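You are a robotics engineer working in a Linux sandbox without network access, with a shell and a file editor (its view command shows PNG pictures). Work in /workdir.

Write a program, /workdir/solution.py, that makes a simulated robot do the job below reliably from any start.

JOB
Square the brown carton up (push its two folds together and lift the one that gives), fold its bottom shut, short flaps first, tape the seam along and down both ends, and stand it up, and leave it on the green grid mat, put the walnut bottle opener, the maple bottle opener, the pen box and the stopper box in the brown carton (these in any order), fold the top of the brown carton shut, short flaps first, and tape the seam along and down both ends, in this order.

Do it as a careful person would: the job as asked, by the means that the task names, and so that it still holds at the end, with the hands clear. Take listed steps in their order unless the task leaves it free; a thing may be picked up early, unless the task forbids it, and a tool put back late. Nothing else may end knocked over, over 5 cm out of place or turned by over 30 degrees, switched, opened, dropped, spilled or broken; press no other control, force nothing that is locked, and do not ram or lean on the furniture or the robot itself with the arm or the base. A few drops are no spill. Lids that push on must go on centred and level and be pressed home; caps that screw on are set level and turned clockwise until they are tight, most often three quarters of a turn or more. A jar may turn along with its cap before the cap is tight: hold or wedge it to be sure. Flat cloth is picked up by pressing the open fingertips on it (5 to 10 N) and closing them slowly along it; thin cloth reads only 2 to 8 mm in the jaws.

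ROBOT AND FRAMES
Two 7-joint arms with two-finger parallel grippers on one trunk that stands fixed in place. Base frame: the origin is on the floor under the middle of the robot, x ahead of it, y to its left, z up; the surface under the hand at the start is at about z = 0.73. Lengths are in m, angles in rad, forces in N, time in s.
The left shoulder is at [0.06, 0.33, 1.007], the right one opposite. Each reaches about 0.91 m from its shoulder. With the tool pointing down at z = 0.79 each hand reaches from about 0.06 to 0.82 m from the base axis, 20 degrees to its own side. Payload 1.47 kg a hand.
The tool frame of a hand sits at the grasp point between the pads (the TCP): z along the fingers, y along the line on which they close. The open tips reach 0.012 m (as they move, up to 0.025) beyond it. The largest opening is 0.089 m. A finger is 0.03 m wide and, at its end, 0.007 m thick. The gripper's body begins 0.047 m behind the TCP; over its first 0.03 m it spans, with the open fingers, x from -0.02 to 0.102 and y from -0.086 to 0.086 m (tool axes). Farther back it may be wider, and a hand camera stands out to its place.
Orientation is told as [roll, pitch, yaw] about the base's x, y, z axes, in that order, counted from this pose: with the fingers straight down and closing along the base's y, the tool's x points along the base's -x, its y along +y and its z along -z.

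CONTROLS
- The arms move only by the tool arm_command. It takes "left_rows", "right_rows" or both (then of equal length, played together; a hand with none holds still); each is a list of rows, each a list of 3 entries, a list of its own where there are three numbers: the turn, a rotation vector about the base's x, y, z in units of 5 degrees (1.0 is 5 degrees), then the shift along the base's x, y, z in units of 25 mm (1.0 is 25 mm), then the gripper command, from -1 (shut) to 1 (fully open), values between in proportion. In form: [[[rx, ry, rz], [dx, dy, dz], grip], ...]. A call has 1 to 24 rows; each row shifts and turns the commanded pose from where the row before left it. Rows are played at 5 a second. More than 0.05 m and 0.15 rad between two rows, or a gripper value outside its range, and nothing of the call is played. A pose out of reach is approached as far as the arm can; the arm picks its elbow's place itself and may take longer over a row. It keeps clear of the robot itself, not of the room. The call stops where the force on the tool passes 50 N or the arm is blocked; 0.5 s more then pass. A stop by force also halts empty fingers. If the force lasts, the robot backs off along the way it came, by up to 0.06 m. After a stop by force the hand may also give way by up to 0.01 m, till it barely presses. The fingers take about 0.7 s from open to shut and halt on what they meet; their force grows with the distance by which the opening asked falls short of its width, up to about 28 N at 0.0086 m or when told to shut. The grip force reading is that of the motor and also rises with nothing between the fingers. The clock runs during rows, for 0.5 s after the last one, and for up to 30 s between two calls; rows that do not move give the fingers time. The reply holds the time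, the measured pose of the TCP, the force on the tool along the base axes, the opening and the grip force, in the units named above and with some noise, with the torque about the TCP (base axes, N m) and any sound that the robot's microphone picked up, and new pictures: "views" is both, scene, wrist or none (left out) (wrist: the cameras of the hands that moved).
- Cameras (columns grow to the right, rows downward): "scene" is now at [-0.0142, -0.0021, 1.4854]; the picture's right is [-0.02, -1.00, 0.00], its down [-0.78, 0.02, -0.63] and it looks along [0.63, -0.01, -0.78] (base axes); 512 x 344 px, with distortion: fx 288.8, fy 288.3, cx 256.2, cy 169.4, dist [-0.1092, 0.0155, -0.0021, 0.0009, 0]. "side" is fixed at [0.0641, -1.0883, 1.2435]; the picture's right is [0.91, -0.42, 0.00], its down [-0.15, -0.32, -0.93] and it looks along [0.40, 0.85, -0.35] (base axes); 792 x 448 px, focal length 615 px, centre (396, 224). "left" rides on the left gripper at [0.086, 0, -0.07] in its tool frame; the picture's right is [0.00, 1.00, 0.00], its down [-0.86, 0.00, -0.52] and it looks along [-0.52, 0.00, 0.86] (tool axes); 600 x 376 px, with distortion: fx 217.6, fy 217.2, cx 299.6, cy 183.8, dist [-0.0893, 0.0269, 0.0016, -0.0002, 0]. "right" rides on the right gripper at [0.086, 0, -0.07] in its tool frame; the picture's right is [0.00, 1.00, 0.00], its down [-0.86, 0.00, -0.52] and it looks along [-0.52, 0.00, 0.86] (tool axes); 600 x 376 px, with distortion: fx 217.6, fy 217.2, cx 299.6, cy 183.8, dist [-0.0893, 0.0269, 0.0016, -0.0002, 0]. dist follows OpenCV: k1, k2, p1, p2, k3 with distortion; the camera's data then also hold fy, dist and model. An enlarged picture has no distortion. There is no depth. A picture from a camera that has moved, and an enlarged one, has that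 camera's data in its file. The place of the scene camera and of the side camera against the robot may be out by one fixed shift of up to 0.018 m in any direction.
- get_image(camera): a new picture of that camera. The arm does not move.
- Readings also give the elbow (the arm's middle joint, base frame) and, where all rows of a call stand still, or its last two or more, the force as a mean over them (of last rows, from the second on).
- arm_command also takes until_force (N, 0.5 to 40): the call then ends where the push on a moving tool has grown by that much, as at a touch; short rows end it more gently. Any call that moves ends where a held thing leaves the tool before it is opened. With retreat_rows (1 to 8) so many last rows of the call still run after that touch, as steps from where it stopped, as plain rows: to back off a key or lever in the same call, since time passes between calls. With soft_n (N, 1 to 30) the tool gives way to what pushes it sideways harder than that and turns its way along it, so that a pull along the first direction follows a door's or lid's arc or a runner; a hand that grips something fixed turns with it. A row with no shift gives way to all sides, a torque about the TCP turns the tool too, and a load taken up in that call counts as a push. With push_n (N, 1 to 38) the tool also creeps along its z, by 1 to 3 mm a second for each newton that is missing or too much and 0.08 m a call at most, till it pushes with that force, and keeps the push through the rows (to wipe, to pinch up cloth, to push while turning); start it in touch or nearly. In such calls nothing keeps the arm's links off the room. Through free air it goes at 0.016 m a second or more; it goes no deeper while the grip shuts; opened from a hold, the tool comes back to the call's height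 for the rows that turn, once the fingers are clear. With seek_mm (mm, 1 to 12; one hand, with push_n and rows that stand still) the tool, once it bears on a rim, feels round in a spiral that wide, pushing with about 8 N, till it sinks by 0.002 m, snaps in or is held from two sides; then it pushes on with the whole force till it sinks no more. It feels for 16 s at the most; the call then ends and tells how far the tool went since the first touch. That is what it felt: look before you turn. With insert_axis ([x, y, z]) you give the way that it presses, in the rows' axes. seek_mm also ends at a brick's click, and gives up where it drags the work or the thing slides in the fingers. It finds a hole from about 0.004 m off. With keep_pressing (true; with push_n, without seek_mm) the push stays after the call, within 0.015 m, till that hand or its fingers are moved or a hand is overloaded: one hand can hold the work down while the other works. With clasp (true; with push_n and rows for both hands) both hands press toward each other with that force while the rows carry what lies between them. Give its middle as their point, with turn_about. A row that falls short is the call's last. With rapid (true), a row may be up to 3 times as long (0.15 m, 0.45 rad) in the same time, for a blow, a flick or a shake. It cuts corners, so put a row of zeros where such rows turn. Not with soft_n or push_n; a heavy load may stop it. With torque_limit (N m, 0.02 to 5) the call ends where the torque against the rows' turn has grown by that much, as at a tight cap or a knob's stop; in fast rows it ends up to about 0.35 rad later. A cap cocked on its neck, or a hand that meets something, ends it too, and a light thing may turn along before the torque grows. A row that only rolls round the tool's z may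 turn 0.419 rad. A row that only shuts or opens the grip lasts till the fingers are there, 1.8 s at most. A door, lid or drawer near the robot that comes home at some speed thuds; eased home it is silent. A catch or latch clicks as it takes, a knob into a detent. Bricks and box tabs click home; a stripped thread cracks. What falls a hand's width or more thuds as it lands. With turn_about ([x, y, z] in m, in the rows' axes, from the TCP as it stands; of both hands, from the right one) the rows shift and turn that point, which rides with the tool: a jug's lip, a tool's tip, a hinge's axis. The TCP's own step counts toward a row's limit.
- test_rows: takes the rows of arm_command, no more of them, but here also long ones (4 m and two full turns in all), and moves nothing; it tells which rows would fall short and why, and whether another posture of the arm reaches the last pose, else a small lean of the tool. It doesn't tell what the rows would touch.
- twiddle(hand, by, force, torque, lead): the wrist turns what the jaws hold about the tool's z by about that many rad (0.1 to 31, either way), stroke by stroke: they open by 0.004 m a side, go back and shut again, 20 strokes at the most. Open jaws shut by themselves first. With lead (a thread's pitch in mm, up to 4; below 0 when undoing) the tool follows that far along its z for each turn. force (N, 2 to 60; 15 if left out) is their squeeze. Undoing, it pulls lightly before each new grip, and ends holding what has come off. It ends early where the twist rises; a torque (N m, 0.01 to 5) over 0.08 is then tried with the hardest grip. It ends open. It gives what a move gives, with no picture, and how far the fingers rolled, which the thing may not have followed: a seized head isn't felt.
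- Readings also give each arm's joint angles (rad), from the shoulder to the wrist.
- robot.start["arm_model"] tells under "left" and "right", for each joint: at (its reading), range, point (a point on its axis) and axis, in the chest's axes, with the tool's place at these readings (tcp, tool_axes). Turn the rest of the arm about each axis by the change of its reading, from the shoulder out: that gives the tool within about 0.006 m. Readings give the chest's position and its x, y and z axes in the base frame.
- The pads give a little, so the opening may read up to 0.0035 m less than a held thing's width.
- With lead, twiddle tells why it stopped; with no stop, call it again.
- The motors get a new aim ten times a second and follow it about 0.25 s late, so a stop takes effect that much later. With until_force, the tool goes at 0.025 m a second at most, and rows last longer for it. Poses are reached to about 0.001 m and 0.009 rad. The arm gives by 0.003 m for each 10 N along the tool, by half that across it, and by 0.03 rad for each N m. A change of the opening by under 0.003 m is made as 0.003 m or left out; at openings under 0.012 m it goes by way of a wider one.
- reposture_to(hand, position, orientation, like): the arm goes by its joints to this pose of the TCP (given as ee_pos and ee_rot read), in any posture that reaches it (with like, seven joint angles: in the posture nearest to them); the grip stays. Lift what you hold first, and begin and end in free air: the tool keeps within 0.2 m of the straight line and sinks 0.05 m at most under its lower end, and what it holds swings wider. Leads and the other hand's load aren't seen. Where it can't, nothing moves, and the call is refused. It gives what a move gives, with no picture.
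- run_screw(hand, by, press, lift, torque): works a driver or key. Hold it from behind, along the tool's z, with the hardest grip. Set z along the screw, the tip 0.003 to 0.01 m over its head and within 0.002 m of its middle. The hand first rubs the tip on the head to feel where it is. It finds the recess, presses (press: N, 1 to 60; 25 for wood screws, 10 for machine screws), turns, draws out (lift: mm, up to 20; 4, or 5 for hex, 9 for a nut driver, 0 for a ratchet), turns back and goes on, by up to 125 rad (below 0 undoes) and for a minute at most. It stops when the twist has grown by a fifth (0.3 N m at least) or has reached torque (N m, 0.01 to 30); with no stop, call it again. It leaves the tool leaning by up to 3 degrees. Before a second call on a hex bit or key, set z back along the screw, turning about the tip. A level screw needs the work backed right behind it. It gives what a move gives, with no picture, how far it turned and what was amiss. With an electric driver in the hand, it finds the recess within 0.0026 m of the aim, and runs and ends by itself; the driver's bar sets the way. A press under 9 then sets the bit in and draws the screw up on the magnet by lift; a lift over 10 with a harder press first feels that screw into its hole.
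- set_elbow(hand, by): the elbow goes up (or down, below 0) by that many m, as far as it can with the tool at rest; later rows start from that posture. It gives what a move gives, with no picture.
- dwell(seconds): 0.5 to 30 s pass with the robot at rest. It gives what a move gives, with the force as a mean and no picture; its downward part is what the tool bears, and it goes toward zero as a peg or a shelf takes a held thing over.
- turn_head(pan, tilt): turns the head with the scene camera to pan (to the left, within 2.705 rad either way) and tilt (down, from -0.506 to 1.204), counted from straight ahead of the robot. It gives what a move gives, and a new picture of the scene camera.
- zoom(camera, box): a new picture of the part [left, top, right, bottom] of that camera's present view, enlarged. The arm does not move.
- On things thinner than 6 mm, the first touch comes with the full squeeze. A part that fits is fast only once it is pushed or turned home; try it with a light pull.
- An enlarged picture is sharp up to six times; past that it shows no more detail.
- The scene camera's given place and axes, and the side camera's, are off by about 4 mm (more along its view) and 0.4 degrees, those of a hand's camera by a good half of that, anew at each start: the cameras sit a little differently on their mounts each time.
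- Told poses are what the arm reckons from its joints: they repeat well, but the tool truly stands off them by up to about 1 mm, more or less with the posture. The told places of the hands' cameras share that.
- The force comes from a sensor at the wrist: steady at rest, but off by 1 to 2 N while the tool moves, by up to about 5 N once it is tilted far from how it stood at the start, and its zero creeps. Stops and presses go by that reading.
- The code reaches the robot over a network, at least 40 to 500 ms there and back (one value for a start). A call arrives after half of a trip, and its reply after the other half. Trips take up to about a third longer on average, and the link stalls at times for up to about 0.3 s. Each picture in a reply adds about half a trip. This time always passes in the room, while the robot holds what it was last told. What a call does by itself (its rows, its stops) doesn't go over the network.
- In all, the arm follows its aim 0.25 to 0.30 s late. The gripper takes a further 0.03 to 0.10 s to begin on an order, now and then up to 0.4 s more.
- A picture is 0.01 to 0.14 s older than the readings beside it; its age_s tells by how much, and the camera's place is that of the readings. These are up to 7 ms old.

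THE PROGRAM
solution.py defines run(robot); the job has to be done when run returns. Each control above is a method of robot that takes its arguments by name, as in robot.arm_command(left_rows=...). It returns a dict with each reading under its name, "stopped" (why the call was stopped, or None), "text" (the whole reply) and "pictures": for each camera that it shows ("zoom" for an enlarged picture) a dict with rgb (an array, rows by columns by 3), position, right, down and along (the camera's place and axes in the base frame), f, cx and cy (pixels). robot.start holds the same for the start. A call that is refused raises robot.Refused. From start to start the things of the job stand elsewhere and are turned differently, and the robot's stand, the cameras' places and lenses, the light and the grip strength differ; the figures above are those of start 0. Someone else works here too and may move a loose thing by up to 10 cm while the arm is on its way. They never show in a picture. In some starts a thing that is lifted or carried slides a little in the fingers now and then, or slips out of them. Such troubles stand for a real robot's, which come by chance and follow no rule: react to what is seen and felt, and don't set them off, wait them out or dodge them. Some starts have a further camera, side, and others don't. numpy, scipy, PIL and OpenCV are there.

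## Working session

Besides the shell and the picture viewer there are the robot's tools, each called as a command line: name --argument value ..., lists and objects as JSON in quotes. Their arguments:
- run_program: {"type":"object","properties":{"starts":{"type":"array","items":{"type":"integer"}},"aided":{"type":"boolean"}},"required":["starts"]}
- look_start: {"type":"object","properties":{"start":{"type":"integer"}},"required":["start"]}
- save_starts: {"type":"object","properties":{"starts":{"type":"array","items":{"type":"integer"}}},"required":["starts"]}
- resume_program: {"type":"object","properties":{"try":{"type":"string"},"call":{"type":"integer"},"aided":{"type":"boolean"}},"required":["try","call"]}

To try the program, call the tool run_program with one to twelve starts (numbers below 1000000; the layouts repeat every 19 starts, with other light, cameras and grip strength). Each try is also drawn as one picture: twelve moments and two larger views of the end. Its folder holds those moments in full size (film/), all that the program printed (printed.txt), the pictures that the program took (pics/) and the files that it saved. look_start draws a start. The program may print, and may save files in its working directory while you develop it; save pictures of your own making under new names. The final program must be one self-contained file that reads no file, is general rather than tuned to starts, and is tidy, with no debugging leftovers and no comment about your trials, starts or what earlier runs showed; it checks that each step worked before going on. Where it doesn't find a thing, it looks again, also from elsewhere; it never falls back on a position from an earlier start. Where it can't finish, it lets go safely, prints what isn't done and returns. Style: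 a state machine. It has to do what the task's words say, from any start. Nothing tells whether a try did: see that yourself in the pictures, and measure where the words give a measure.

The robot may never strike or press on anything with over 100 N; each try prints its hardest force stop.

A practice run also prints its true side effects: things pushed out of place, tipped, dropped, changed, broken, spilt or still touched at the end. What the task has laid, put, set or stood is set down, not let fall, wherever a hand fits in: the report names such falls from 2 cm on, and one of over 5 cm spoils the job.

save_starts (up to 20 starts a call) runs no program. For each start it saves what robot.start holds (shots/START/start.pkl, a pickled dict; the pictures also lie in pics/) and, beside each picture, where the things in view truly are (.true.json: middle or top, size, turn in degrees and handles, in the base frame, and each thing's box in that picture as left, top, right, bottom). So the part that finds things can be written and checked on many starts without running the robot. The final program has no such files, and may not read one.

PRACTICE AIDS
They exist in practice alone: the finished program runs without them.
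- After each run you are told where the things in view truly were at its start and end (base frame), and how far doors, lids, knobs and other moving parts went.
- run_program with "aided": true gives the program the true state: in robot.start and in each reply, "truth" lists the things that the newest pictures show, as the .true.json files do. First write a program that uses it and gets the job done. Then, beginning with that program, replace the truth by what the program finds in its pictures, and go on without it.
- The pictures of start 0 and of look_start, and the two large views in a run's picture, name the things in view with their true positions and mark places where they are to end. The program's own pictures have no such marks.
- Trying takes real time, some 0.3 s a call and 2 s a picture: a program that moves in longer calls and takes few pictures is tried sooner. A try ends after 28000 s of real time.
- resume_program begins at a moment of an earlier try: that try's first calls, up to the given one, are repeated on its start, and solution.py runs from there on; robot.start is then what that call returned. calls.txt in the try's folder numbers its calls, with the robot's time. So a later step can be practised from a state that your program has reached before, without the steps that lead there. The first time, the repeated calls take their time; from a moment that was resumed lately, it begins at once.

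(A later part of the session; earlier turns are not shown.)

run_program --starts '[224,225,236,237,238,239,240,241,242,243,244,245]' --aided true

```text
start 224: the program ran to its end; ended at 886 s after 375 calls; force stops 0; side effects: none; picture: runs/097_start224/film.png
truly, at the start (base frame, m): brown carton middle [0.588, -0.135, 0.732], turned -90.0 degrees; green grid mat top [0.588, -0.21, 0.73], turned -90.0 degrees; walnut bottle opener middle [0.578, 0.137, 0.741], turned -4.0 degrees; brown carton inside top [0.546, -0.135, 0.808], turned -90.0 degrees; maple bottle opener middle [0.493, 0.168, 0.741], turned -161.0 degrees; pen box middle [0.653, 0.105, 0.743], turned -180.0 degrees; stopper box middle [0.766, 0.155, 0.749], turned -45.0 degrees; brown carton front bottom flap middle [0.502, -0.135, 0.732], turned to 0.0 degrees (shut 90.0, open 0.0); brown carton left bottom flap middle [0.506, -0.1, 0.738], turned to 0.0 degrees (shut 90.0, open 0.0); brown carton back bottom flap middle [0.502, -0.285, 0.741], turned to 0.0 degrees (shut 90.0, open 0.0); brown carton right bottom flap middle [0.506, -0.32, 0.734], turned to -0.0 degrees (shut 90.0, open 0.0); brown carton left wall middle [0.588, -0.1, 0.738], turned to 2.0 degrees (shut 90.0, open 0.0); brown carton back wall middle [0.588, -0.285, 0.741], turned to 178.0 degrees (shut 90.0, open 0.0); brown carton left top flap middle [0.67, -0.1, 0.738], turned to 0.0 degrees (shut 90.0, open 0.0); brown carton front top flap middle [0.674, -0.135, 0.732], turned to 0.0 degrees (shut 90.0, open 0.0); brown carton back top flap middle [0.674, -0.285, 0.741], turned to 0.0 degrees (shut 90.0, open 0.0)
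truly, at the end (base frame, m): brown carton middle [0.609, -0.137, 0.78], turned -78.0 degrees; green grid mat top [0.588, -0.21, 0.73], turned -90.0 degrees; walnut bottle opener middle [0.535, -0.196, 0.77], turned 18.0 degrees; brown carton inside top [0.534, -0.153, 0.738], turned -78.0 degrees; maple bottle opener middle [0.532, -0.196, 0.748], turned -157.0 degrees; pen box middle [0.527, -0.18, 0.794], turned -161.0 degrees; stopper box middle [0.558, -0.097, 0.756], turned -71.0 degrees
truly, parts that move: brown carton front bottom flap turns from 90 (shut) to 0 (open) degrees: 0 at the start, 0 to 90.3 on the way, 90 at the end; brown carton left bottom flap turns from 90 (shut) to 0 (open) degrees: 0 at the start, -0.3 to 90 on the way, 89.7 at the end; brown carton back bottom flap turns from 90 (shut) to 0 (open) degrees: 0 at the start, -13.7 to 90.3 on the way, 90 at the end; brown carton right bottom flap turns from 90 (shut) to 0 (open) degrees: -0 at the start, -0.7 to 90 on the way, 89.7 at the end; brown carton left wall turns from 90 (shut) to 0 (open) degrees: 2 at the start, 2 to 133.8 on the way, 89.8 at the end; brown carton back wall turns from 90 (shut) to 0 (open) degrees: 178 at the start, 46.2 to 178 on the way, 90.2 at the end; brown carton left top flap turns from 90 (shut) to 0 (open) degrees: 0 at the start, -1.4 to 90 on the way, 89.9 at the end; brown carton front top flap turns from 90 (shut) to 0 (open) degrees: 0 at the start, -1.4 to 90.3 on the way, 90.2 at the end
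0:survey 11:find_things 16:make_room 17:square 36:upend 46:overfold 54:short_flaps 63:long_flaps 71:shut 75:take_gun 83:lift_gun 88:first_end 110:seam 117:last_end 121:down_end 127:leave_seam 132:put_gun 142:check_tape 150:turn_over 166:seek_good 173:pick 180:stow 190:seek_good 195:pick 202:fetch 208:pick 215:stow 226:seek_good 231:pick 238:stow 248:seek_good 253:pick 260:stow 270:seek_good 276:short_flaps 285:long_flaps 293:shut 298:take_gun 306:lift_gun 311:first_end 332:seam 341:last_end 345:down_end 350:leave_seam 355:put_gun 365:check_tape 373:finish 375:report !! The job is done.
real 1157

start 225: the program ran to its end; ended at 958 s after 397 calls; force stops 0; side effects: none; picture: runs/097_start225/film.png
truly, at the start (base frame, m): brown carton middle [0.514, -0.198, 0.732], turned -82.0 degrees; green grid mat top [0.538, -0.16, 0.73], turned -90.0 degrees; walnut bottle opener middle [0.45, 0.081, 0.741], turned -125.0 degrees; brown carton inside top [0.472, -0.203, 0.808], turned -82.0 degrees; maple bottle opener middle [0.536, 0.315, 0.741], turned 5.0 degrees; pen box middle [0.73, 0.128, 0.743], turned -8.0 degrees; stopper box middle [0.844, 0.06, 0.749], turned 179.0 degrees; brown carton front bottom flap middle [0.428, -0.209, 0.732], turned to 0.0 degrees (shut 90.0, open 0.0); brown carton left bottom flap middle [0.427, -0.174, 0.738], turned to 0.0 degrees (shut 90.0, open 0.0); brown carton back bottom flap middle [0.448, -0.357, 0.741], turned to 0.0 degrees (shut 90.0, open 0.0); brown carton left wall middle [0.509, -0.163, 0.738], turned to 2.0 degrees (shut 90.0, open 0.0); brown carton right bottom flap middle [0.456, -0.392, 0.734], turned to -0.0 degrees (shut 90.0, open 0.0); brown carton back wall middle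 [0.533, -0.346, 0.741], turned to 178.0 degrees (shut 90.0, open 0.0); brown carton left top flap middle [0.591, -0.152, 0.738], turned to 0.0 degrees (shut 90.0, open 0.0); brown carton front top flap middle [0.599, -0.186, 0.732], turned to 0.0 degrees (shut 90.0, open 0.0); brown carton back top flap middle [0.619, -0.335, 0.741], turned to 0.0 degrees (shut 90.0, open 0.0)
truly, at the end (base frame, m): brown carton middle [0.614, -0.135, 0.78], turned -78.0 degrees; green grid mat top [0.538, -0.16, 0.73], turned -90.0 degrees; walnut bottle opener middle [0.535, -0.189, 0.77], turned -160.0 degrees; brown carton inside top [0.539, -0.151, 0.738], turned -78.0 degrees; maple bottle opener middle [0.536, -0.19, 0.748], turned 16.0 degrees; pen box middle [0.53, -0.173, 0.793], turned 19.0 degrees; stopper box middle [0.558, -0.096, 0.756], turned 109.0 degrees; red tape gun middle [0.565, -0.508, 0.759], turned -16.0 degrees
truly, parts that move: brown carton front bottom flap turns from 90 (shut) to 0 (open) degrees: 0 at the start, 0 to 90.3 on the way, 90 at the end; brown carton left bottom flap turns from 90 (shut) to 0 (open) degrees: 0 at the start, -0.3 to 90.9 on the way, 89.7 at the end; brown carton back bottom flap turns from 90 (shut) to 0 (open) degrees: 0 at the start, -13.9 to 90.3 on the way, 90 at the end; brown carton left wall turns from 90 (shut) to 0 (open) degrees: 2 at the start, 2 to 135 on the way, 89.8 at the end; brown carton right bottom flap turns from 90 (shut) to 0 (open) degrees: -0 at the start, -0.9 to 91.6 on the way, 89.7 at the end; brown carton back wall turns from 90 (shut) to 0 (open) degrees: 178 at the start, 45 to 178 on the way, 90.2 at the end; brown carton left top flap turns from 90 (shut) to 0 (open) degrees: 0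 at the start, -1.4 to 91.2 on the way, 89.8 at the end; brown carton front top flap turns from 90 (shut) to 0 (open) degrees: 0 at the start, -1.5 to 90.3 on the way, 90.1 at the end
0:survey 11:find_things 16:make_room 25:make_room 34:make_room 35:square 54:upend 64:overfold 72:short_flaps 81:long_flaps 89:shut 94:take_gun 102:lift_gun 107:first_end 127:seam 133:last_end 138:down_end 144:leave_seam 149:put_gun 159:check_tape 167:turn_over 185:seek_good 192:pick 199:stow 209:seek_good 214:pick 221:fetch 228:pick 235:stow 246:seek_good 251:pick 258:stow 270:seek_good 275:pick 282:stow 292:seek_good 298:short_flaps 307:long_flaps 315:shut 320:take_gun 328:lift_gun 333:first_end 353:seam 363:last_end 367:down_end 372:leave_seam 377:put_gun 387:check_tape 395:finish 397:report !! The job is done.
real 1235

start 236: the program ran to its end; ended at 807 s after 362 calls; force stops 0; side effects: none; picture: runs/097_start236/film.png
truly, at the start (base frame, m): brown carton middle [0.506, -0.077, 0.732], turned -78.0 degrees; green grid mat top [0.588, -0.16, 0.73], turned -90.0 degrees; walnut bottle opener middle [0.638, 0.102, 0.741], turned -171.0 degrees; brown carton inside top [0.465, -0.086, 0.808], turned -78.0 degrees; maple bottle opener middle [0.474, 0.156, 0.741], turned -179.0 degrees; pen box middle [0.723, 0.275, 0.743], turned -102.0 degrees; stopper box middle [0.577, 0.287, 0.749], turned -58.0 degrees; brown carton front bottom flap middle [0.422, -0.096, 0.732], turned to 0.0 degrees (shut 90.0, open 0.0); brown carton left bottom flap middle [0.418, -0.061, 0.738], turned to 0.0 degrees (shut 90.0, open 0.0); brown carton left wall middle [0.498, -0.043, 0.738], turned to 2.0 degrees (shut 90.0, open 0.0); brown carton back bottom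 flap middle [0.454, -0.242, 0.741], turned to 0.0 degrees (shut 90.0, open 0.0); brown carton back wall middle [0.538, -0.223, 0.741], turned to 178.0 degrees (shut 90.0, open 0.0); brown carton right bottom flap middle [0.465, -0.276, 0.734], turned to -0.0 degrees (shut 90.0, open 0.0); brown carton right wall middle [0.546, -0.258, 0.734], turned to 2.0 degrees (shut 90.0, open 0.0); brown carton left top flap middle [0.579, -0.025, 0.738], turned to 0.0 degrees (shut 90.0, open 0.0); brown carton front top flap middle [0.59, -0.058, 0.732], turned to 0.0 degrees (shut 90.0, open 0.0)
truly, at the end (base frame, m): brown carton middle [0.615, -0.133, 0.78], turned -77.0 degrees; green grid mat top [0.588, -0.16, 0.73], turned -90.0 degrees; walnut bottle opener middle [0.54, -0.192, 0.77], turned -160.0 degrees; brown carton inside top [0.541, -0.15, 0.738], turned -77.0 degrees; maple bottle opener middle [0.539, -0.192, 0.748], turned -158.0 degrees; pen box middle [0.532, -0.176, 0.794], turned -160.0 degrees; stopper box middle [0.563, -0.091, 0.756], turned -70.0 degrees
truly, parts that move: brown carton front bottom flap turns from 90 (shut) to 0 (open) degrees: 0 at the start, 0 to 90.3 on the way, 90 at the end; brown carton left bottom flap turns from 90 (shut) to 0 (open) degrees: 0 at the start, -0.3 to 91.1 on the way, 89.7 at the end; brown carton left wall turns from 90 (shut) to 0 (open) degrees: 2 at the start, 2 to 134.7 on the way, 89.8 at the end; brown carton back bottom flap turns from 90 (shut) to 0 (open) degrees: 0 at the start, -12.3 to 90.3 on the way, 90 at the end; brown carton back wall turns from 90 (shut) to 0 (open) degrees: 178 at the start, 45.3 to 178 on the way, 90.2 at the end; brown carton right bottom flap turns from 90 (shut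) to 0 (open) degrees: -0 at the start, -0.7 to 91.1 on the way, 89.7 at the end; brown carton right wall turns from 90 (shut) to 0 (open) degrees: 2 at the start, 2 to 134.7 on the way, 89.8 at the end; brown carton left top flap turns from 90 (shut) to 0 (open) degrees: 0 at the start, -1.4 to 90.9 on the way, 89.9 at the end
0:survey 11:find_things 16:make_room 17:square 36:upend 46:overfold 54:short_flaps 63:long_flaps 71:shut 75:take_gun 83:lift_gun 88:first_end 107:seam 113:last_end 118:down_end 123:leave_seam 128:put_gun 138:check_tape 146:turn_over 162:seek_good 169:pick 176:stow 186:seek_good 191:pick 198:stow 209:seek_good 214:pick 221:stow 233:seek_good 238:pick 245:stow 257:seek_good 263:short_flaps 272:long_flaps 280:shut 285:take_gun 293:lift_gun 298:first_end 318:seam 326:last_end 331:down_end 337:leave_seam 342:put_gun 352:check_tape 360:finish 362:report !! The job is done.
real 1135

start 237: the program ran to its end; ended at 927 s after 375 calls; force stops 0; side effects: none; picture: runs/097_start237/film.png
truly, at the start (base frame, m): brown carton middle [0.545, -0.201, 0.732], turned -94.0 degrees; green grid mat top [0.538, -0.26, 0.73], turned -90.0 degrees; walnut bottle opener middle [0.472, 0.018, 0.741], turned -94.0 degrees; brown carton inside top [0.503, -0.198, 0.808], turned -94.0 degrees; maple bottle opener middle [0.509, 0.13, 0.741], turned -18.0 degrees; pen box middle [0.616, 0.041, 0.743], turned 180.0 degrees; stopper box middle [0.7, 0.08, 0.749], turned -99.0 degrees; brown carton left bottom flap middle [0.466, -0.16, 0.738], turned to 0.0 degrees (shut 90.0, open 0.0); brown carton back bottom flap middle [0.448, -0.344, 0.741], turned to 0.0 degrees (shut 90.0, open 0.0); brown carton right bottom flap middle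 [0.449, -0.379, 0.734], turned to -0.0 degrees (shut 90.0, open 0.0); brown carton left wall middle [0.548, -0.166, 0.738], turned to 2.0 degrees (shut 90.0, open 0.0); brown carton back wall middle [0.534, -0.351, 0.741], turned to 178.0 degrees (shut 90.0, open 0.0); brown carton front bottom flap middle [0.459, -0.194, 0.732], turned to 0.0 degrees (shut 90.0, open 0.0); brown carton right wall middle [0.531, -0.386, 0.734], turned to 2.0 degrees (shut 90.0, open 0.0); brown carton left top flap middle [0.63, -0.173, 0.738], turned to 0.0 degrees (shut 90.0, open 0.0); brown carton back top flap middle [0.62, -0.357, 0.741], turned to 0.0 degrees (shut 90.0, open 0.0)
truly, at the end (base frame, m): brown carton middle [0.62, -0.165, 0.78], turned -79.0 degrees; green grid mat top [0.538, -0.26, 0.73], turned -90.0 degrees; walnut bottle opener middle [0.541, -0.216, 0.77], turned -161.0 degrees; brown carton inside top [0.545, -0.18, 0.738], turned -79.0 degrees; maple bottle opener middle [0.538, -0.219, 0.748], turned 18.0 degrees; pen box middle [0.534, -0.2, 0.793], turned -160.0 degrees; stopper box middle [0.563, -0.123, 0.756], turned 109.0 degrees; red tape gun middle [0.561, -0.559, 0.759], turned 0.0 degrees; catcher bottom middle [0.588, 0.577, 0.762], turned -90.0 degrees; notched catcher side middle [0.588, 0.625, 0.766], turned -90.0 degrees; notched catcher side middle [0.588, 0.673, 0.766], turned -90.0 degrees
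truly, parts that move: brown carton left bottom flap turns from 90 (shut) to 0 (open) degrees: 0 at the start, -0.3 to 90.3 on the way, 89.7 at the end; brown carton back bottom flap turns from 90 (shut) to 0 (open) degrees: 0 at the start, -14.2 to 90.3 on the way, 90 at the end; brown carton right bottom flap turns from 90 (shut) to 0 (open) degrees: -0 at the start, -0.8 to 90.5 on the way, 89.7 at the end; brown carton left wall turns from 90 (shut) to 0 (open) degrees: 2 at the start, 2 to 135 on the way, 89.7 at the end; brown carton back wall turns from 90 (shut) to 0 (open) degrees: 178 at the start, 45 to 178 on the way, 90.3 at the end; brown carton front bottom flap turns from 90 (shut) to 0 (open) degrees: 0 at the start, 0 to 90.3 on the way, 90 at the end; brown carton right wall turns from 90 (shut) to 0 (open) degrees: 2 at the start, 2 to 135 on the way, 89.7 at the end; brown carton left top flap turns from 90 (shut) to 0 (open) degrees: 0 at the start, -1.4 to 91 on the way, 89.9 at the end
0:survey 11:find_things 16:make_room 25:make_room 26:square 45:upend 54:overfold 63:short_flaps 72:long_flaps 80:shut 85:take_gun 93:lift_gun 98:first_end 118:seam 124:last_end 130:down_end 136:leave_seam 142:put_gun 152:check_tape 160:turn_over 179:seek_good 186:pick 193:stow 203:seek_good 208:pick 215:stow 226:seek_good 231:pick 238:stow 248:seek_good 253:pick 260:stow 270:seek_good 276:short_flaps 285:long_flaps 293:shut 298:take_gun 306:lift_gun 311:first_end 332:seam 340:last_end 345:down_end 350:leave_seam 355:put_gun 365:check_tape 373:finish 375:report !! The job is done.
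real 1231

start 238: the program ran to its end; ended at 829 s after 373 calls; force stops 0; side effects: none; picture: runs/097_start238/film.png
truly, at the start (base frame, m): brown carton middle [0.488, 0.015, 0.732], turned -90.0 degrees; green grid mat top [0.488, -0.06, 0.73], turned -90.0 degrees; walnut bottle opener middle [0.431, 0.193, 0.741], turned 74.0 degrees; brown carton inside top [0.446, 0.015, 0.808], turned -90.0 degrees; maple bottle opener middle [0.408, 0.33, 0.741], turned 25.0 degrees; pen box middle [0.553, 0.255, 0.743], turned -180.0 degrees; stopper box middle [0.658, 0.238, 0.749], turned -25.0 degrees; brown carton back top flap middle [0.574, -0.135, 0.741], turned to 0.0 degrees (shut 90.0, open 0.0); brown carton back wall middle [0.488, -0.135, 0.741], turned to 178.0 degrees (shut 90.0, open 0.0); brown carton front top flap middle [0.574, 0.015, 0.732], turned to 0.0 degrees (shut 90.0, open 0.0); brown carton left top flap middle [0.57, 0.05, 0.738], turned to 0.0 degrees (shut 90.0, open 0.0); brown carton back bottom flap middle [0.402, -0.135, 0.741], turned to 0.0 degrees (shut 90.0, open 0.0); brown carton left wall middle [0.488, 0.05, 0.738], turned to 2.0 degrees (shut 90.0, open 0.0); brown carton right bottom flap middle [0.406, -0.17, 0.734], turned to -0.0 degrees (shut 90.0, open 0.0); brown carton front bottom flap middle [0.402, 0.015, 0.732], turned to 0.0 degrees (shut 90.0, open 0.0); brown carton left bottom flap middle [0.406, 0.05, 0.738], turned to 0.0 degrees (shut 90.0, open 0.0)
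truly, at the end (base frame, m): brown carton middle [0.583, -0.086, 0.78], turned -77.0 degrees; green grid mat top [0.488, -0.06, 0.73], turned -90.0 degrees; walnut bottle opener middle [0.509, -0.149, 0.77], turned 18.0 degrees; brown carton inside top [0.508, -0.104, 0.738], turned -77.0 degrees; maple bottle opener middle [0.509, -0.149, 0.748], turned 25.0 degrees; pen box middle [0.501, -0.132, 0.794], turned -160.0 degrees; stopper box middle [0.53, -0.047, 0.756], turned -69.0 degrees; red tape gun middle [0.513, -0.373, 0.759], turned 6.0 degrees
truly, parts that move: brown carton back top flap turns from 90 (shut) to 0 (open) degrees: 0 at the start, -2.3 to 90.3 on the way, 90.2 at the end; brown carton back wall turns from 90 (shut) to 0 (open) degrees: 178 at the start, 45.9 to 178 on the way, 90.2 at the end; brown carton front top flap turns from 90 (shut) to 0 (open) degrees: 0 at the start, -1.5 to 90.3 on the way, 90.2 at the end; brown carton left top flap turns from 90 (shut) to 0 (open) degrees: 0 at the start, -1.4 to 90.2 on the way, 89.9 at the end; brown carton back bottom flap turns from 90 (shut) to 0 (open) degrees: 0 at the start, -13 to 90.3 on the way, 90 at the end; brown carton left wall turns from 90 (shut) to 0 (open) degrees: 2 at the start, 2 to 134.1 on the way, 89.8 at the end; brown carton right bottom flap turns from 90 (shut) to 0 (open) degrees: -0 at the start, -0.1 to 90.4 on the way, 89.7 at the end; brown carton front bottom flap turns from 90 (shut) to 0 (open) degrees: 0 at the start, 0 to 90.3 on the way, 90 at the end
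0:survey 12:find_things 17:make_room 26:make_room 27:square 46:upend 56:overfold 65:short_flaps 74:long_flaps 82:shut 86:take_gun 94:lift_gun 99:first_end 119:seam 126:last_end 131:down_end 137:leave_seam 142:put_gun 152:check_tape 160:turn_over 176:seek_good 183:pick 190:stow 200:seek_good 205:pick 212:stow 223:seek_good 228:pick 235:stow 245:seek_good 250:pick 257:stow 267:seek_good 273:short_flaps 282:long_flaps 290:shut 295:take_gun 303:lift_gun 308:first_end 328:seam 338:last_end 343:down_end 348:leave_seam 353:put_gun 363:check_tape 371:finish 373:report !! The job is done.
real 1153

start 239: the program ran to its end; ended at 1094 s after 407 calls; force stops 0; side effects: none; picture: runs/097_start239/film.png
truly, at the start (base frame, m): brown carton middle [0.538, 0.015, 0.732], turned -90.0 degrees; green grid mat top [0.538, -0.06, 0.73], turned -90.0 degrees; walnut bottle opener middle [0.473, 0.205, 0.741], turned -90.0 degrees; brown carton inside top [0.496, 0.015, 0.808], turned -90.0 degrees; maple bottle opener middle [0.619, 0.257, 0.741], turned -126.0 degrees; pen box middle [0.458, 0.369, 0.743], turned -96.0 degrees; stopper box middle [0.756, 0.285, 0.749], turned -48.0 degrees; brown carton back bottom flap middle [0.452, -0.135, 0.741], turned to 0.0 degrees (shut 90.0, open 0.0); brown carton back wall middle [0.538, -0.135, 0.741], turned to 178.0 degrees (shut 90.0, open 0.0); brown carton front bottom flap middle [0.452, 0.015, 0.732], turned to 0.0 degrees (shut 90.0, open 0.0); brown carton left bottom flap middle [0.456, 0.05, 0.738], turned to 0.0 degrees (shut 90.0, open 0.0); brown carton back top flap middle [0.624, -0.135, 0.741], turned to 0.0 degrees (shut 90.0, open 0.0); brown carton left wall middle [0.538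, 0.05, 0.738], turned to 2.0 degrees (shut 90.0, open 0.0); brown carton front top flap middle [0.624, 0.015, 0.732], turned to 0.0 degrees (shut 90.0, open 0.0); brown carton left top flap middle [0.62, 0.05, 0.738], turned to 0.0 degrees (shut 90.0, open 0.0); red tape gun middle [0.562, -0.373, 0.759], turned 5.0 degrees
truly, at the end (base frame, m): brown carton middle [0.621, -0.08, 0.78], turned -77.0 degrees; green grid mat top [0.538, -0.06, 0.73], turned -90.0 degrees; walnut bottle opener middle [0.544, -0.14, 0.77], turned -160.0 degrees; brown carton inside top [0.546, -0.098, 0.738], turned -77.0 degrees; maple bottle opener middle [0.545, -0.142, 0.748], turned -159.0 degrees; pen box middle [0.538, -0.124, 0.794], turned -160.0 degrees; stopper box middle [0.568, -0.04, 0.756], turned 110.0 degrees
truly, parts that move: brown carton back bottom flap turns from 90 (shut) to 0 (open) degrees: 0 at the start, -14.4 to 90.3 on the way, 90 at the end; brown carton back wall turns from 90 (shut) to 0 (open) degrees: 178 at the start, 45.6 to 178 on the way, 90.1 at the end; brown carton front bottom flap turns from 90 (shut) to 0 (open) degrees: 0 at the start, 0 to 90.3 on the way, 90 at the end; brown carton left bottom flap turns from 90 (shut) to 0 (open) degrees: 0 at the start, -0.8 to 91.7 on the way, 89.7 at the end; brown carton back top flap turns from 90 (shut) to 0 (open) degrees: 0 at the start, -1.6 to 90.3 on the way, 90.2 at the end; brown carton left wall turns from 90 (shut) to 0 (open) degrees: 2 at the start, 2 to 134.4 on the way, 89.9 at the end; brown carton front top flap turns from 90 (shut) to 0 (open) degrees: 0 at the start, -1.5 to 90.3 on the way, 90.2 at the end; brown carton left top flap turns from 90 (shut) to 0 (open) degrees: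 0 at the start, -1.1 to 91 on the way, 89.9 at the end
0:survey 11:find_things 16:make_room 17:square 36:upend 46:overfold 55:short_flaps 64:long_flaps 72:shut 76:take_gun 84:lift_gun !! lift_gun: the tape gun slipped out of the right hand
86:review_gun 90:take_gun 98:lift_gun 103:first_end 126:seam 135:last_end 140:down_end 145:leave_seam !! leave_seam: the tape gun slipped out of the right hand
151:leave_seam 152:review_gun 156:take_gun 163:topple_gun 165:review_gun 170:take_gun 179:put_gun 188:check_tape 196:turn_over 213:seek_good 220:pick 227:stow 237:seek_good 242:pick 249:stow 260:seek_good 265:pick 272:stow 282:seek_good 287:pick 294:stow 304:seek_good 310:short_flaps 319:long_flaps 327:shut 331:take_gun 339:lift_gun 344:first_end 365:seam 373:last_end 377:down_end 382:leave_seam 387:put_gun 397:check_tape 405:finish 407:report !! The job is done.
real 1409

start 240: the program ran to its end; ended at 906 s after 379 calls; force stops 0; side effects: none; picture: runs/097_start240/film.png
truly, at the start (base frame, m): brown carton middle [0.538, -0.185, 0.732], turned -90.0 degrees; green grid mat top [0.538, -0.26, 0.73], turned -90.0 degrees; walnut bottle opener middle [0.473, 0.005, 0.741], turned -90.0 degrees; brown carton inside top [0.496, -0.185, 0.808], turned -90.0 degrees; maple bottle opener middle [0.477, 0.143, 0.741], turned 144.0 degrees; pen box middle [0.603, 0.055, 0.743], turned -180.0 degrees; stopper box middle [0.738, 0.028, 0.749], turned -173.0 degrees; brown carton back wall middle [0.538, -0.335, 0.741], turned to 178.0 degrees (shut 90.0, open 0.0); brown carton back bottom flap middle [0.452, -0.335, 0.741], turned to 0.0 degrees (shut 90.0, open 0.0); brown carton right wall middle [0.538, -0.37, 0.734], turned to 2.0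 degrees (shut 90.0, open 0.0); brown carton right bottom flap middle [0.456, -0.37, 0.734], turned to -0.0 degrees (shut 90.0, open 0.0); brown carton back top flap middle [0.624, -0.335, 0.741], turned to 0.0 degrees (shut 90.0, open 0.0); brown carton right top flap middle [0.62, -0.37, 0.734], turned to -0.0 degrees (shut 90.0, open 0.0); brown carton front bottom flap middle [0.452, -0.185, 0.732], turned to 0.0 degrees (shut 90.0, open 0.0); brown carton left wall middle [0.538, -0.15, 0.738], turned to 2.0 degrees (shut 90.0, open 0.0); brown carton left bottom flap middle [0.456, -0.15, 0.738], turned to 0.0 degrees (shut 90.0, open 0.0)
truly, at the end (base frame, m): brown carton middle [0.612, -0.154, 0.78], turned -77.0 degrees; green grid mat top [0.538, -0.26, 0.73], turned -90.0 degrees; walnut bottle opener middle [0.532, -0.209, 0.77], turned -160.0 degrees; brown carton inside top [0.537, -0.172, 0.738], turned -77.0 degrees; maple bottle opener middle [0.532, -0.212, 0.748], turned 19.0 degrees; pen box middle [0.527, -0.195, 0.793], turned -160.0 degrees; stopper box middle [0.551, -0.116, 0.756], turned 106.0 degrees; red tape gun middle [0.559, -0.572, 0.759], turned 5.0 degrees; catcher bottom middle [0.588, 0.577, 0.762], turned -90.0 degrees; notched catcher side middle [0.588, 0.625, 0.766], turned -90.0 degrees; notched catcher side middle [0.588, 0.673, 0.766], turned -90.0 degrees
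truly, parts that move: brown carton back wall turns from 90 (shut) to 0 (open) degrees: 178 at the start, 46.1 to 178 on the way, 90.2 at the end; brown carton back bottom flap turns from 90 (shut) to 0 (open) degrees: 0 at the start, -13.3 to 90.3 on the way, 90 at the end; brown carton right wall turns from 90 (shut) to 0 (open) degrees: 2 at the start, 2 to 133.9 on the way, 89.8 at the end; brown carton right bottom flap turns from 90 (shut) to 0 (open) degrees: -0 at the start, -0.5 to 91.2 on the way, 89.7 at the end; brown carton back top flap turns from 90 (shut) to 0 (open) degrees: 0 at the start, -2.4 to 90.3 on the way, 90.2 at the end; brown carton right top flap turns from 90 (shut) to 0 (open) degrees: -0 at the start, -0 to 91.4 on the way, 89.9 at the end; brown carton front bottom flap turns from 90 (shut) to 0 (open) degrees: 0 at the start, 0 to 90.3 on the way, 90 at the end; brown carton left wall turns from 90 (shut) to 0 (open) degrees: 2 at the start, 2 to 133.9 on the way, 89.8 at the end
0:survey 11:find_things 16:make_room 17:square 36:upend 45:overfold 54:short_flaps 63:long_flaps 71:shut 76:take_gun 84:lift_gun 89:first_end 107:seam 113:last_end 119:down_end 125:leave_seam 131:put_gun 141:check_tape 149:turn_over 165:seek_good 172:pick 179:stow 189:seek_good 194:pick 201:fetch 207:pick 214:stow 225:seek_good 230:pick 237:stow 251:seek_good 256:pick 263:stow 273:seek_good 279:short_flaps 288:long_flaps 296:shut 301:take_gun 309:lift_gun 314:first_end 335:seam 343:last_end 348:down_end 353:leave_seam 359:put_gun 369:check_tape 377:finish 379:report !! The job is done.
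real 1192

start 241: the program ran to its end; ended at 849 s after 380 calls; force stops 0; side effects: none; picture: runs/097_start241/film.png
truly, at the start (base frame, m): brown carton middle [0.569, -0.078, 0.732], turned -110.0 degrees; green grid mat top [0.588, -0.11, 0.73], turned -90.0 degrees; walnut bottle opener middle [0.505, 0.165, 0.741], turned -121.0 degrees; brown carton inside top [0.529, -0.064, 0.808], turned -110.0 degrees; maple bottle opener middle [0.491, 0.307, 0.741], turned 119.0 degrees; pen box middle [0.669, 0.28, 0.743], turned -5.0 degrees; stopper box middle [0.789, 0.199, 0.749], turned 59.0 degrees; brown carton back bottom flap middle [0.436, -0.19, 0.741], turned to 0.0 degrees (shut 90.0, open 0.0); brown carton right bottom flap middle [0.428, -0.224, 0.734], turned to -0.0 degrees (shut 90.0, open 0.0); brown carton back wall middle [0.518, -0.219, 0.741], turned to 178.0 degrees (shut 90.0, open 0.0); brown carton front bottom flap middle [0.488, -0.049, 0.732], turned to 0.0 degrees (shut 90.0, open 0.0); brown carton left bottom flap middle [0.503, -0.017, 0.738], turned to 0.0 degrees (shut 90.0, open 0.0); brown carton left wall middle [0.581, -0.045, 0.738], turned to 2.0 degrees (shut 90.0, open 0.0); brown carton back top flap middle [0.599, -0.248, 0.741], turned to 0.0 degrees (shut 90.0, open 0.0); brown carton front top flap middle [0.65, -0.108, 0.732], turned to 0.0 degrees (shut 90.0, open 0.0); brown carton left top flap middle [0.658, -0.073, 0.738], turned to 0.0 degrees (shut 90.0, open 0.0)
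truly, at the end (base frame, m): brown carton middle [0.626, -0.135, 0.78], turned -79.0 degrees; green grid mat top [0.588, -0.11, 0.73], turned -90.0 degrees; walnut bottle opener middle [0.548, -0.191, 0.77], turned -163.0 degrees; brown carton inside top [0.551, -0.15, 0.738], turned -79.0 degrees; maple bottle opener middle [0.544, -0.185, 0.748], turned 21.0 degrees; pen box middle [0.542, -0.172, 0.793], turned -162.0 degrees; stopper box middle [0.571, -0.095, 0.756], turned -71.0 degrees
truly, parts that move: brown carton back bottom flap turns from 90 (shut) to 0 (open) degrees: 0 at the start, -14.4 to 90.3 on the way, 90 at the end; brown carton right bottom flap turns from 90 (shut) to 0 (open) degrees: -0 at the start, -0.5 to 91 on the way, 89.7 at the end; brown carton back wall turns from 90 (shut) to 0 (open) degrees: 178 at the start, 45 to 178 on the way, 90.4 at the end; brown carton front bottom flap turns from 90 (shut) to 0 (open) degrees: 0 at the start, 0 to 90.3 on the way, 90 at the end; brown carton left bottom flap turns from 90 (shut) to 0 (open) degrees: 0 at the start, -0.3 to 90.9 on the way, 89.7 at the end; brown carton left wall turns from 90 (shut) to 0 (open) degrees: 2 at the start, 2 to 135 on the way, 89.6 at the end; brown carton back top flap turns from 90 (shut) to 0 (open) degrees: 0 at the start, -1.5 to 90.3 on the way, 90.2 at the end; brown carton front top flap turns from 90 (shut) to 0 (open) degrees: 0 at the start, -1.7 to 90.3 on the way, 90.2 at the end
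0:survey 11:find_things 16:make_room 17:square 36:upend 46:overfold 54:short_flaps 63:long_flaps 71:shut 76:take_gun 84:lift_gun 89:first_end 109:seam 115:last_end 121:down_end 126:leave_seam 131:put_gun 141:check_tape 149:turn_over 165:seek_good 172:pick 179:stow 196:seek_good 201:pick 208:fetch 214:pick 221:stow 232:seek_good 237:pick 244:stow 254:seek_good 259:pick 266:stow 276:seek_good 282:short_flaps 291:long_flaps 299:shut 303:take_gun 311:lift_gun 316:first_end 336:seam 344:last_end 349:down_end 355:leave_seam 360:put_gun 370:check_tape 378:finish 380:report !! The job is done.
real 1133

start 242: the program ran to its end; ended at 1024 s after 468 calls; force stops 0; side effects: none; picture: runs/097_start242/film.png
truly, at the start (base frame, m): brown carton middle [0.586, -0.155, 0.732], turned -87.0 degrees; green grid mat top [0.538, -0.21, 0.73], turned -90.0 degrees; walnut bottle opener middle [0.539, 0.045, 0.741], turned -98.0 degrees; brown carton inside top [0.544, -0.156, 0.808], turned -87.0 degrees; maple bottle opener middle [0.526, 0.178, 0.741], turned 73.0 degrees; pen box middle [0.702, 0.049, 0.743], turned -106.0 degrees; stopper box middle [0.723, 0.208, 0.749], turned 49.0 degrees; catcher bottom middle [0.588, 0.627, 0.762], turned -90.0 degrees; notched catcher side middle [0.588, 0.675, 0.766], turned -90.0 degrees; notched catcher side middle [0.588, 0.723, 0.766], turned -90.0 degrees; panel rack middle [0.588, 0.675, 0.743], turned -90.0 degrees; brown carton back bottom flap middle [0.506, -0.308, 0.741], turned to 0.0 degrees (shut 90.0, open 0.0); brown carton front bottom flap middle [0.5, -0.158, 0.732], turned to 0.0 degrees (shut 90.0, open 0.0); brown carton back wall middle [0.592, -0.304, 0.741], turned to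 178.0 degrees (shut 90.0, open 0.0); brown carton left bottom flap middle [0.502, -0.123, 0.738], turned to 0.0 degrees (shut 90.0, open 0.0); brown carton left wall middle [0.584, -0.119, 0.738], turned to 2.0 degrees (shut 90.0, open 0.0)
truly, at the end (base frame, m): brown carton middle [0.613, -0.129, 0.78], turned -78.0 degrees; green grid mat top [0.538, -0.21, 0.73], turned -90.0 degrees; walnut bottle opener middle [0.538, -0.191, 0.77], turned -160.0 degrees; brown carton inside top [0.538, -0.146, 0.738], turned -78.0 degrees; maple bottle opener middle [0.538, -0.193, 0.748], turned 19.0 degrees; pen box middle [0.531, -0.176, 0.794], turned -161.0 degrees; stopper box middle [0.555, -0.091, 0.756], turned 109.0 degrees; catcher bottom middle [0.588, 0.627, 0.762], turned -90.0 degrees; red tape gun middle [0.579, -0.493, 0.759], turned 30.0 degrees; notched catcher side middle [0.588, 0.675, 0.766], turned -90.0 degrees
truly, parts that move: brown carton back bottom flap turns from 90 (shut) to 0 (open) degrees: 0 at the start, -14.1 to 90.3 on the way, 90 at the end; brown carton front bottom flap turns from 90 (shut) to 0 (open) degrees: 0 at the start, 0 to 90.3 on the way, 90 at the end; brown carton back wall turns from 90 (shut) to 0 (open) degrees: 178 at the start, 45.9 to 178 on the way, 91.6 at the end; brown carton left bottom flap turns from 90 (shut) to 0 (open) degrees: 0 at the start, -0.2 to 91.2 on the way, 89.7 at the end; brown carton left wall turns from 90 (shut) to 0 (open) degrees: 2 at the start, 2 to 134.1 on the way, 88.4 at the end; brown carton back top flap turns from 90 (shut) to 0 (open) degrees: 0 at the start, -2.3 to 90.3 on the way, 90.1 at the end; brown carton left top flap turns from 90 (shut) to 0 (open) degrees: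 0 at the start, -1.4 to 90.6 on the way, 89.8 at the end; brown carton front top flap turns from 90 (shut) to 0 (open) degrees: 0 at the start, -1.4 to 90.3 on the way, 90.2 at the end
0:survey 12:find_things 17:make_room 26:make_room 27:square 46:upend 55:overfold 63:short_flaps 72:long_flaps 80:shut 85:take_gun 93:lift_gun 98:first_end !! first_end: the tape gun slipped out of the right hand
100:leave_seam 102:review_gun !! review_gun: the tape gun was not found
111:review_gun 118:take_gun 129:put_gun 138:take_gun 147:put_gun 160:take_gun 168:lift_gun 173:first_end 195:seam 201:last_end 206:down_end 211:leave_seam 216:put_gun !! put_gun: the tape gun slipped out of the right hand
220:review_gun 224:take_gun 233:put_gun 242:check_tape 250:turn_over 266:seek_good 273:pick 280:stow 290:seek_good 295:pick 302:stow 313:seek_good 318:pick 325:stow 337:seek_good 342:pick 349:stow 359:seek_good 365:short_flaps 374:long_flaps 382:shut 386:take_gun 394:lift_gun 399:first_end 420:seam 432:last_end 436:down_end 442:leave_seam 448:put_gun 458:check_tape 466:finish 468:report !! The job is done.
real 1348

start 243: the program ran to its end; ended at 1134 s after 464 calls; force stops 0; side effects: none; picture: runs/097_start243/film.png
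truly, at the start (base frame, m): brown carton middle [0.588, -0.135, 0.732], turned -90.0 degrees; green grid mat top [0.588, -0.21, 0.73], turned -90.0 degrees; walnut bottle opener middle [0.578, 0.137, 0.741], turned -4.0 degrees; brown carton inside top [0.546, -0.135, 0.808], turned -90.0 degrees; maple bottle opener middle [0.493, 0.168, 0.741], turned -161.0 degrees; pen box middle [0.653, 0.105, 0.743], turned -180.0 degrees; stopper box middle [0.766, 0.155, 0.749], turned -45.0 degrees; brown carton back wall middle [0.588, -0.285, 0.741], turned to 178.0 degrees (shut 90.0, open 0.0); brown carton back top flap middle [0.674, -0.285, 0.741], turned to 0.0 degrees (shut 90.0, open 0.0); brown carton back bottom flap middle [0.502, -0.285, 0.741], turned to 0.0 degrees (shut 90.0, open 0.0); brown carton front top flap middle [0.674, -0.135, 0.732], turned to 0.0 degrees (shut 90.0, open 0.0); brown carton left wall middle [0.588, -0.1, 0.738], turned to 2.0 degrees (shut 90.0, open 0.0); brown carton left top flap middle [0.67, -0.1, 0.738], turned to 0.0 degrees (shut 90.0, open 0.0); brown carton right bottom flap middle [0.506, -0.32, 0.734], turned to -0.0 degrees (shut 90.0, open 0.0); brown carton front bottom flap middle [0.502, -0.135, 0.732], turned to 0.0 degrees (shut 90.0, open 0.0); brown carton left bottom flap middle [0.506, -0.1, 0.738], turned to 0.0 degrees (shut 90.0, open 0.0)
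truly, at the end (base frame, m): brown carton middle [0.621, -0.134, 0.78], turned -79.0 degrees; green grid mat top [0.588, -0.21, 0.73], turned -90.0 degrees; walnut bottle opener middle [0.542, -0.185, 0.77], turned 14.0 degrees; brown carton inside top [0.546, -0.15, 0.738], turned -79.0 degrees; maple bottle opener middle [0.543, -0.187, 0.748], turned -163.0 degrees; pen box middle [0.536, -0.169, 0.793], turned -161.0 degrees; stopper box middle [0.567, -0.093, 0.756], turned -71.0 degrees
truly, parts that move: brown carton back wall turns from 90 (shut) to 0 (open) degrees: 178 at the start, 45.9 to 178 on the way, 90.1 at the end; brown carton back top flap turns from 90 (shut) to 0 (open) degrees: 0 at the start, -1.8 to 90.3 on the way, 90.2 at the end; brown carton back bottom flap turns from 90 (shut) to 0 (open) degrees: 0 at the start, -13.8 to 90.3 on the way, 90 at the end; brown carton front top flap turns from 90 (shut) to 0 (open) degrees: 0 at the start, -1.5 to 90.3 on the way, 90.2 at the end; brown carton left wall turns from 90 (shut) to 0 (open) degrees: 2 at the start, 2 to 134.1 on the way, 89.9 at the end; brown carton left top flap turns from 90 (shut) to 0 (open) degrees: 0 at the start, -1.4 to 91.8 on the way, 89.9 at the end; brown carton right bottom flap turns from 90 (shut) to 0 (open) degrees: -0 at the start, -0.2 to 91.5 on the way, 89.7 at the end; brown carton front bottom flap turns from 90 (shut) to 0 (open) degrees: 0 at the start, 0 to 90.3 on the way, 90 at the end
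0:survey 12:find_things 17:make_room 18:square 40:upend 50:overfold 58:short_flaps 67:long_flaps 75:shut 80:take_gun 88:lift_gun 93:first_end 115:seam 122:last_end 127:down_end 133:leave_seam 138:put_gun !! put_gun: the tape gun slipped out of the right hand
141:review_gun 145:take_gun 154:put_gun 163:check_tape 171:turn_over 187:seek_good 194:pick 201:stow 211:seek_good 216:pick 223:fetch 229:pick 236:stow 247:seek_good 252:pick 259:stow 269:seek_good 274:pick !! pick: a hand met something on its way
280:review_goods 280:review_carton 285:seek_good 292:pick 299:stow 309:seek_good 315:short_flaps 324:long_flaps 332:shut 336:take_gun 344:lift_gun !! lift_gun: the tape gun slipped out of the right hand
349:review_gun 353:take_gun 353:draw_gun 362:review_gun 366:take_gun 375:put_gun 383:take_gun 391:lift_gun 396:first_end 420:seam 428:last_end 433:down_end 439:leave_seam 444:put_gun 454:check_tape 462:finish 464:report !! The job is done.
real 1490

start 244: the program ran to its end; ended at 1061 s after 428 calls; force stops 0; side effects: none; picture: runs/097_start244/film.png
truly, at the start (base frame, m): brown carton middle [0.514, -0.198, 0.732], turned -82.0 degrees; green grid mat top [0.538, -0.16, 0.73], turned -90.0 degrees; walnut bottle opener middle [0.45, 0.081, 0.741], turned -125.0 degrees; brown carton inside top [0.472, -0.203, 0.808], turned -82.0 degrees; maple bottle opener middle [0.536, 0.315, 0.741], turned 5.0 degrees; pen box middle [0.73, 0.128, 0.743], turned -8.0 degrees; stopper box middle [0.844, 0.06, 0.749], turned 179.0 degrees; brown carton left bottom flap middle [0.427, -0.174, 0.738], turned to 0.0 degrees (shut 90.0, open 0.0); brown carton front bottom flap middle [0.428, -0.209, 0.732], turned to 0.0 degrees (shut 90.0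, open 0.0); brown carton left wall middle [0.509, -0.163, 0.738], turned to 2.0 degrees (shut 90.0, open 0.0); brown carton back bottom flap middle [0.448, -0.357, 0.741], turned to 0.0 degrees (shut 90.0, open 0.0); brown carton back wall middle [0.533, -0.346, 0.741], turned to 178.0 degrees (shut 90.0, open 0.0); brown carton left top flap middle [0.591, -0.152, 0.738], turned to 0.0 degrees (shut 90.0, open 0.0); brown carton front top flap middle [0.599, -0.186, 0.732], turned to 0.0 degrees (shut 90.0, open 0.0); brown carton back top flap middle [0.619, -0.335, 0.741], turned to 0.0 degrees (shut 90.0, open 0.0); red tape gun middle [0.558, -0.504, 0.759], turned -16.0 degrees
truly, at the end (base frame, m): brown carton middle [0.626, -0.135, 0.78], turned -78.0 degrees; green grid mat top [0.538, -0.16, 0.73], turned -90.0 degrees; walnut bottle opener middle [0.548, -0.194, 0.77], turned -160.0 degrees; brown carton inside top [0.551, -0.151, 0.738], turned -78.0 degrees; maple bottle opener middle [0.548, -0.196, 0.748], turned 22.0 degrees; pen box middle [0.543, -0.179, 0.794], turned 19.0 degrees; stopper box middle [0.571, -0.094, 0.756], turned 108.0 degrees; red tape gun middle [0.557, -0.503, 0.759], turned -16.0 degrees
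truly, parts that move: brown carton left bottom flap turns from 90 (shut) to 0 (open) degrees: 0 at the start, -0.3 to 90.6 on the way, 89.7 at the end; brown carton front bottom flap turns from 90 (shut) to 0 (open) degrees: 0 at the start, 0 to 90.3 on the way, 90 at the end; brown carton left wall turns from 90 (shut) to 0 (open) degrees: 2 at the start, 2 to 135 on the way, 89.8 at the end; brown carton back bottom flap turns from 90 (shut) to 0 (open) degrees: 0 at the start, -14.2 to 90.3 on the way, 90 at the end; brown carton back wall turns from 90 (shut) to 0 (open) degrees: 178 at the start, 45 to 178 on the way, 90.2 at the end; brown carton left top flap turns from 90 (shut) to 0 (open) degrees: 0 at the start, -1.4 to 90.7 on the way, 89.9 at the end; brown carton front top flap turns from 90 (shut) to 0 (open) degrees: 0 at the start, -1.5 to 90.3 on the way, 90.2 at the end; brown carton back top flap turns from 90 (shut) to 0 (open) degrees: 0 at the start, -1.5 to 90.3 on the way, 90.2 at the end
0:survey 11:find_things 16:make_room 25:make_room 26:square 45:upend 55:overfold 63:short_flaps 72:long_flaps 80:shut 85:take_gun 93:lift_gun 98:first_end 120:seam 127:last_end 132:down_end 139:leave_seam 144:put_gun 154:check_tape 162:turn_over 178:seek_good 185:pick 192:stow 202:seek_good 207:pick 214:fetch 221:pick 228:stow 239:seek_good 244:pick 251:stow !! stow: the walnut bottle opener met something on its way down
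261:review_goods 262:fetch !! fetch: the walnut bottle opener slipped out of the left hand
267:review_goods 267:review_carton 272:seek_good 279:pick 286:stow 296:seek_good 301:pick 308:stow 318:seek_good 324:short_flaps 333:long_flaps 341:shut 346:take_gun 354:lift_gun 359:first_end 381:seam 393:last_end 398:down_end 403:leave_seam 408:put_gun 418:check_tape 426:finish 428:report !! The job is done.
real 1298

start 245: the program ran to its end; ended at 814 s after 362 calls; force stops 0; side effects: none; picture: runs/097_start245/film.png
truly, at the start (base frame, m): brown carton middle [0.558, -0.138, 0.732], turned -100.0 degrees; green grid mat top [0.538, -0.21, 0.73], turned -90.0 degrees; walnut bottle opener middle [0.436, 0.069, 0.741], turned -105.0 degrees; brown carton inside top [0.516, -0.13, 0.808], turned -100.0 degrees; maple bottle opener middle [0.436, 0.166, 0.741], turned -80.0 degrees; pen box middle [0.614, 0.157, 0.743], turned 104.0 degrees; stopper box middle [0.677, 0.031, 0.749], turned -78.0 degrees; brown carton back bottom flap middle [0.447, -0.27, 0.741], turned to 0.0 degrees (shut 90.0, open 0.0); brown carton right bottom flap middle [0.444, -0.306, 0.734], turned to -0.0 degrees (shut 90.0, open 0.0); brown carton back wall middle [0.532, -0.285, 0.741], turned to 178.0 degrees (shut 90.0, open 0.0); brown carton left wall middle [0.564, -0.103, 0.738], turned to 2.0 degrees (shut 90.0, open 0.0); brown carton front bottom flap middle [0.473, -0.123, 0.732], turned to 0.0 degrees (shut 90.0, open 0.0); brown carton left bottom flap middle [0.483, -0.089, 0.738], turned to 0.0 degrees (shut 90.0, open 0.0); brown carton left top flap middle [0.645, -0.117, 0.738], turned to 0.0 degrees (shut 90.0, open 0.0); brown carton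 back top flap middle [0.617, -0.3, 0.741], turned to 0.0 degrees (shut 90.0, open 0.0); brown carton front top flap middle [0.643, -0.153, 0.732], turned to 0.0 degrees (shut 90.0, open 0.0)
truly, at the end (base frame, m): brown carton middle [0.615, -0.15, 0.78], turned -78.0 degrees; green grid mat top [0.538, -0.21, 0.73], turned -90.0 degrees; walnut bottle opener middle [0.54, -0.209, 0.77], turned -160.0 degrees; brown carton inside top [0.54, -0.167, 0.738], turned -78.0 degrees; maple bottle opener middle [0.538, -0.212, 0.748], turned -159.0 degrees; pen box middle [0.532, -0.195, 0.794], turned 19.0 degrees; stopper box middle [0.565, -0.112, 0.756], turned 108.0 degrees; red tape gun middle [0.561, -0.524, 0.759], turned 5.0 degrees; catcher bottom middle [0.588, 0.627, 0.762], turned -90.0 degrees; notched catcher side middle [0.588, 0.675, 0.766], turned -90.0 degrees
truly, parts that move: brown carton back bottom flap turns from 90 (shut) to 0 (open) degrees: 0 at the start, -13.4 to 90.3 on the way, 90 at the end; brown carton right bottom flap turns from 90 (shut) to 0 (open) degrees: -0 at the start, -0.3 to 91.5 on the way, 89.7 at the end; brown carton back wall turns from 90 (shut) to 0 (open) degrees: 178 at the start, 46 to 178 on the way, 90.3 at the end; brown carton left wall turns from 90 (shut) to 0 (open) degrees: 2 at the start, 2 to 134 on the way, 89.7 at the end; brown carton front bottom flap turns from 90 (shut) to 0 (open) degrees: 0 at the start, 0 to 90.3 on the way, 90 at the end; brown carton left bottom flap turns from 90 (shut) to 0 (open) degrees: 0 at the start, -0.3 to 90.9 on the way, 89.7 at the end; brown carton left top flap turns from 90 (shut) to 0 (open) degrees: 0 at the start, -1.4 to 91.4 on the way, 89.9 at the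 end; brown carton back top flap turns from 90 (shut) to 0 (open) degrees: 0 at the start, -1.9 to 90.3 on the way, 90.2 at the end
0:survey 11:find_things 16:make_room 17:square 36:upend 45:overfold 54:short_flaps 63:long_flaps 71:shut 76:take_gun 84:lift_gun 89:first_end 109:seam 115:last_end 121:down_end 126:leave_seam 132:put_gun 142:check_tape 150:turn_over 166:seek_good 173:pick 180:stow 190:seek_good 195:pick 202:stow 213:seek_good 218:pick 225:stow 235:seek_good 240:pick 247:stow 257:seek_good 263:short_flaps 272:long_flaps 280:shut 285:take_gun 293:lift_gun 298:first_end 319:seam 327:last_end 332:down_end 337:leave_seam 342:put_gun 352:check_tape 360:finish 362:report !! The job is done.
real 1075
```

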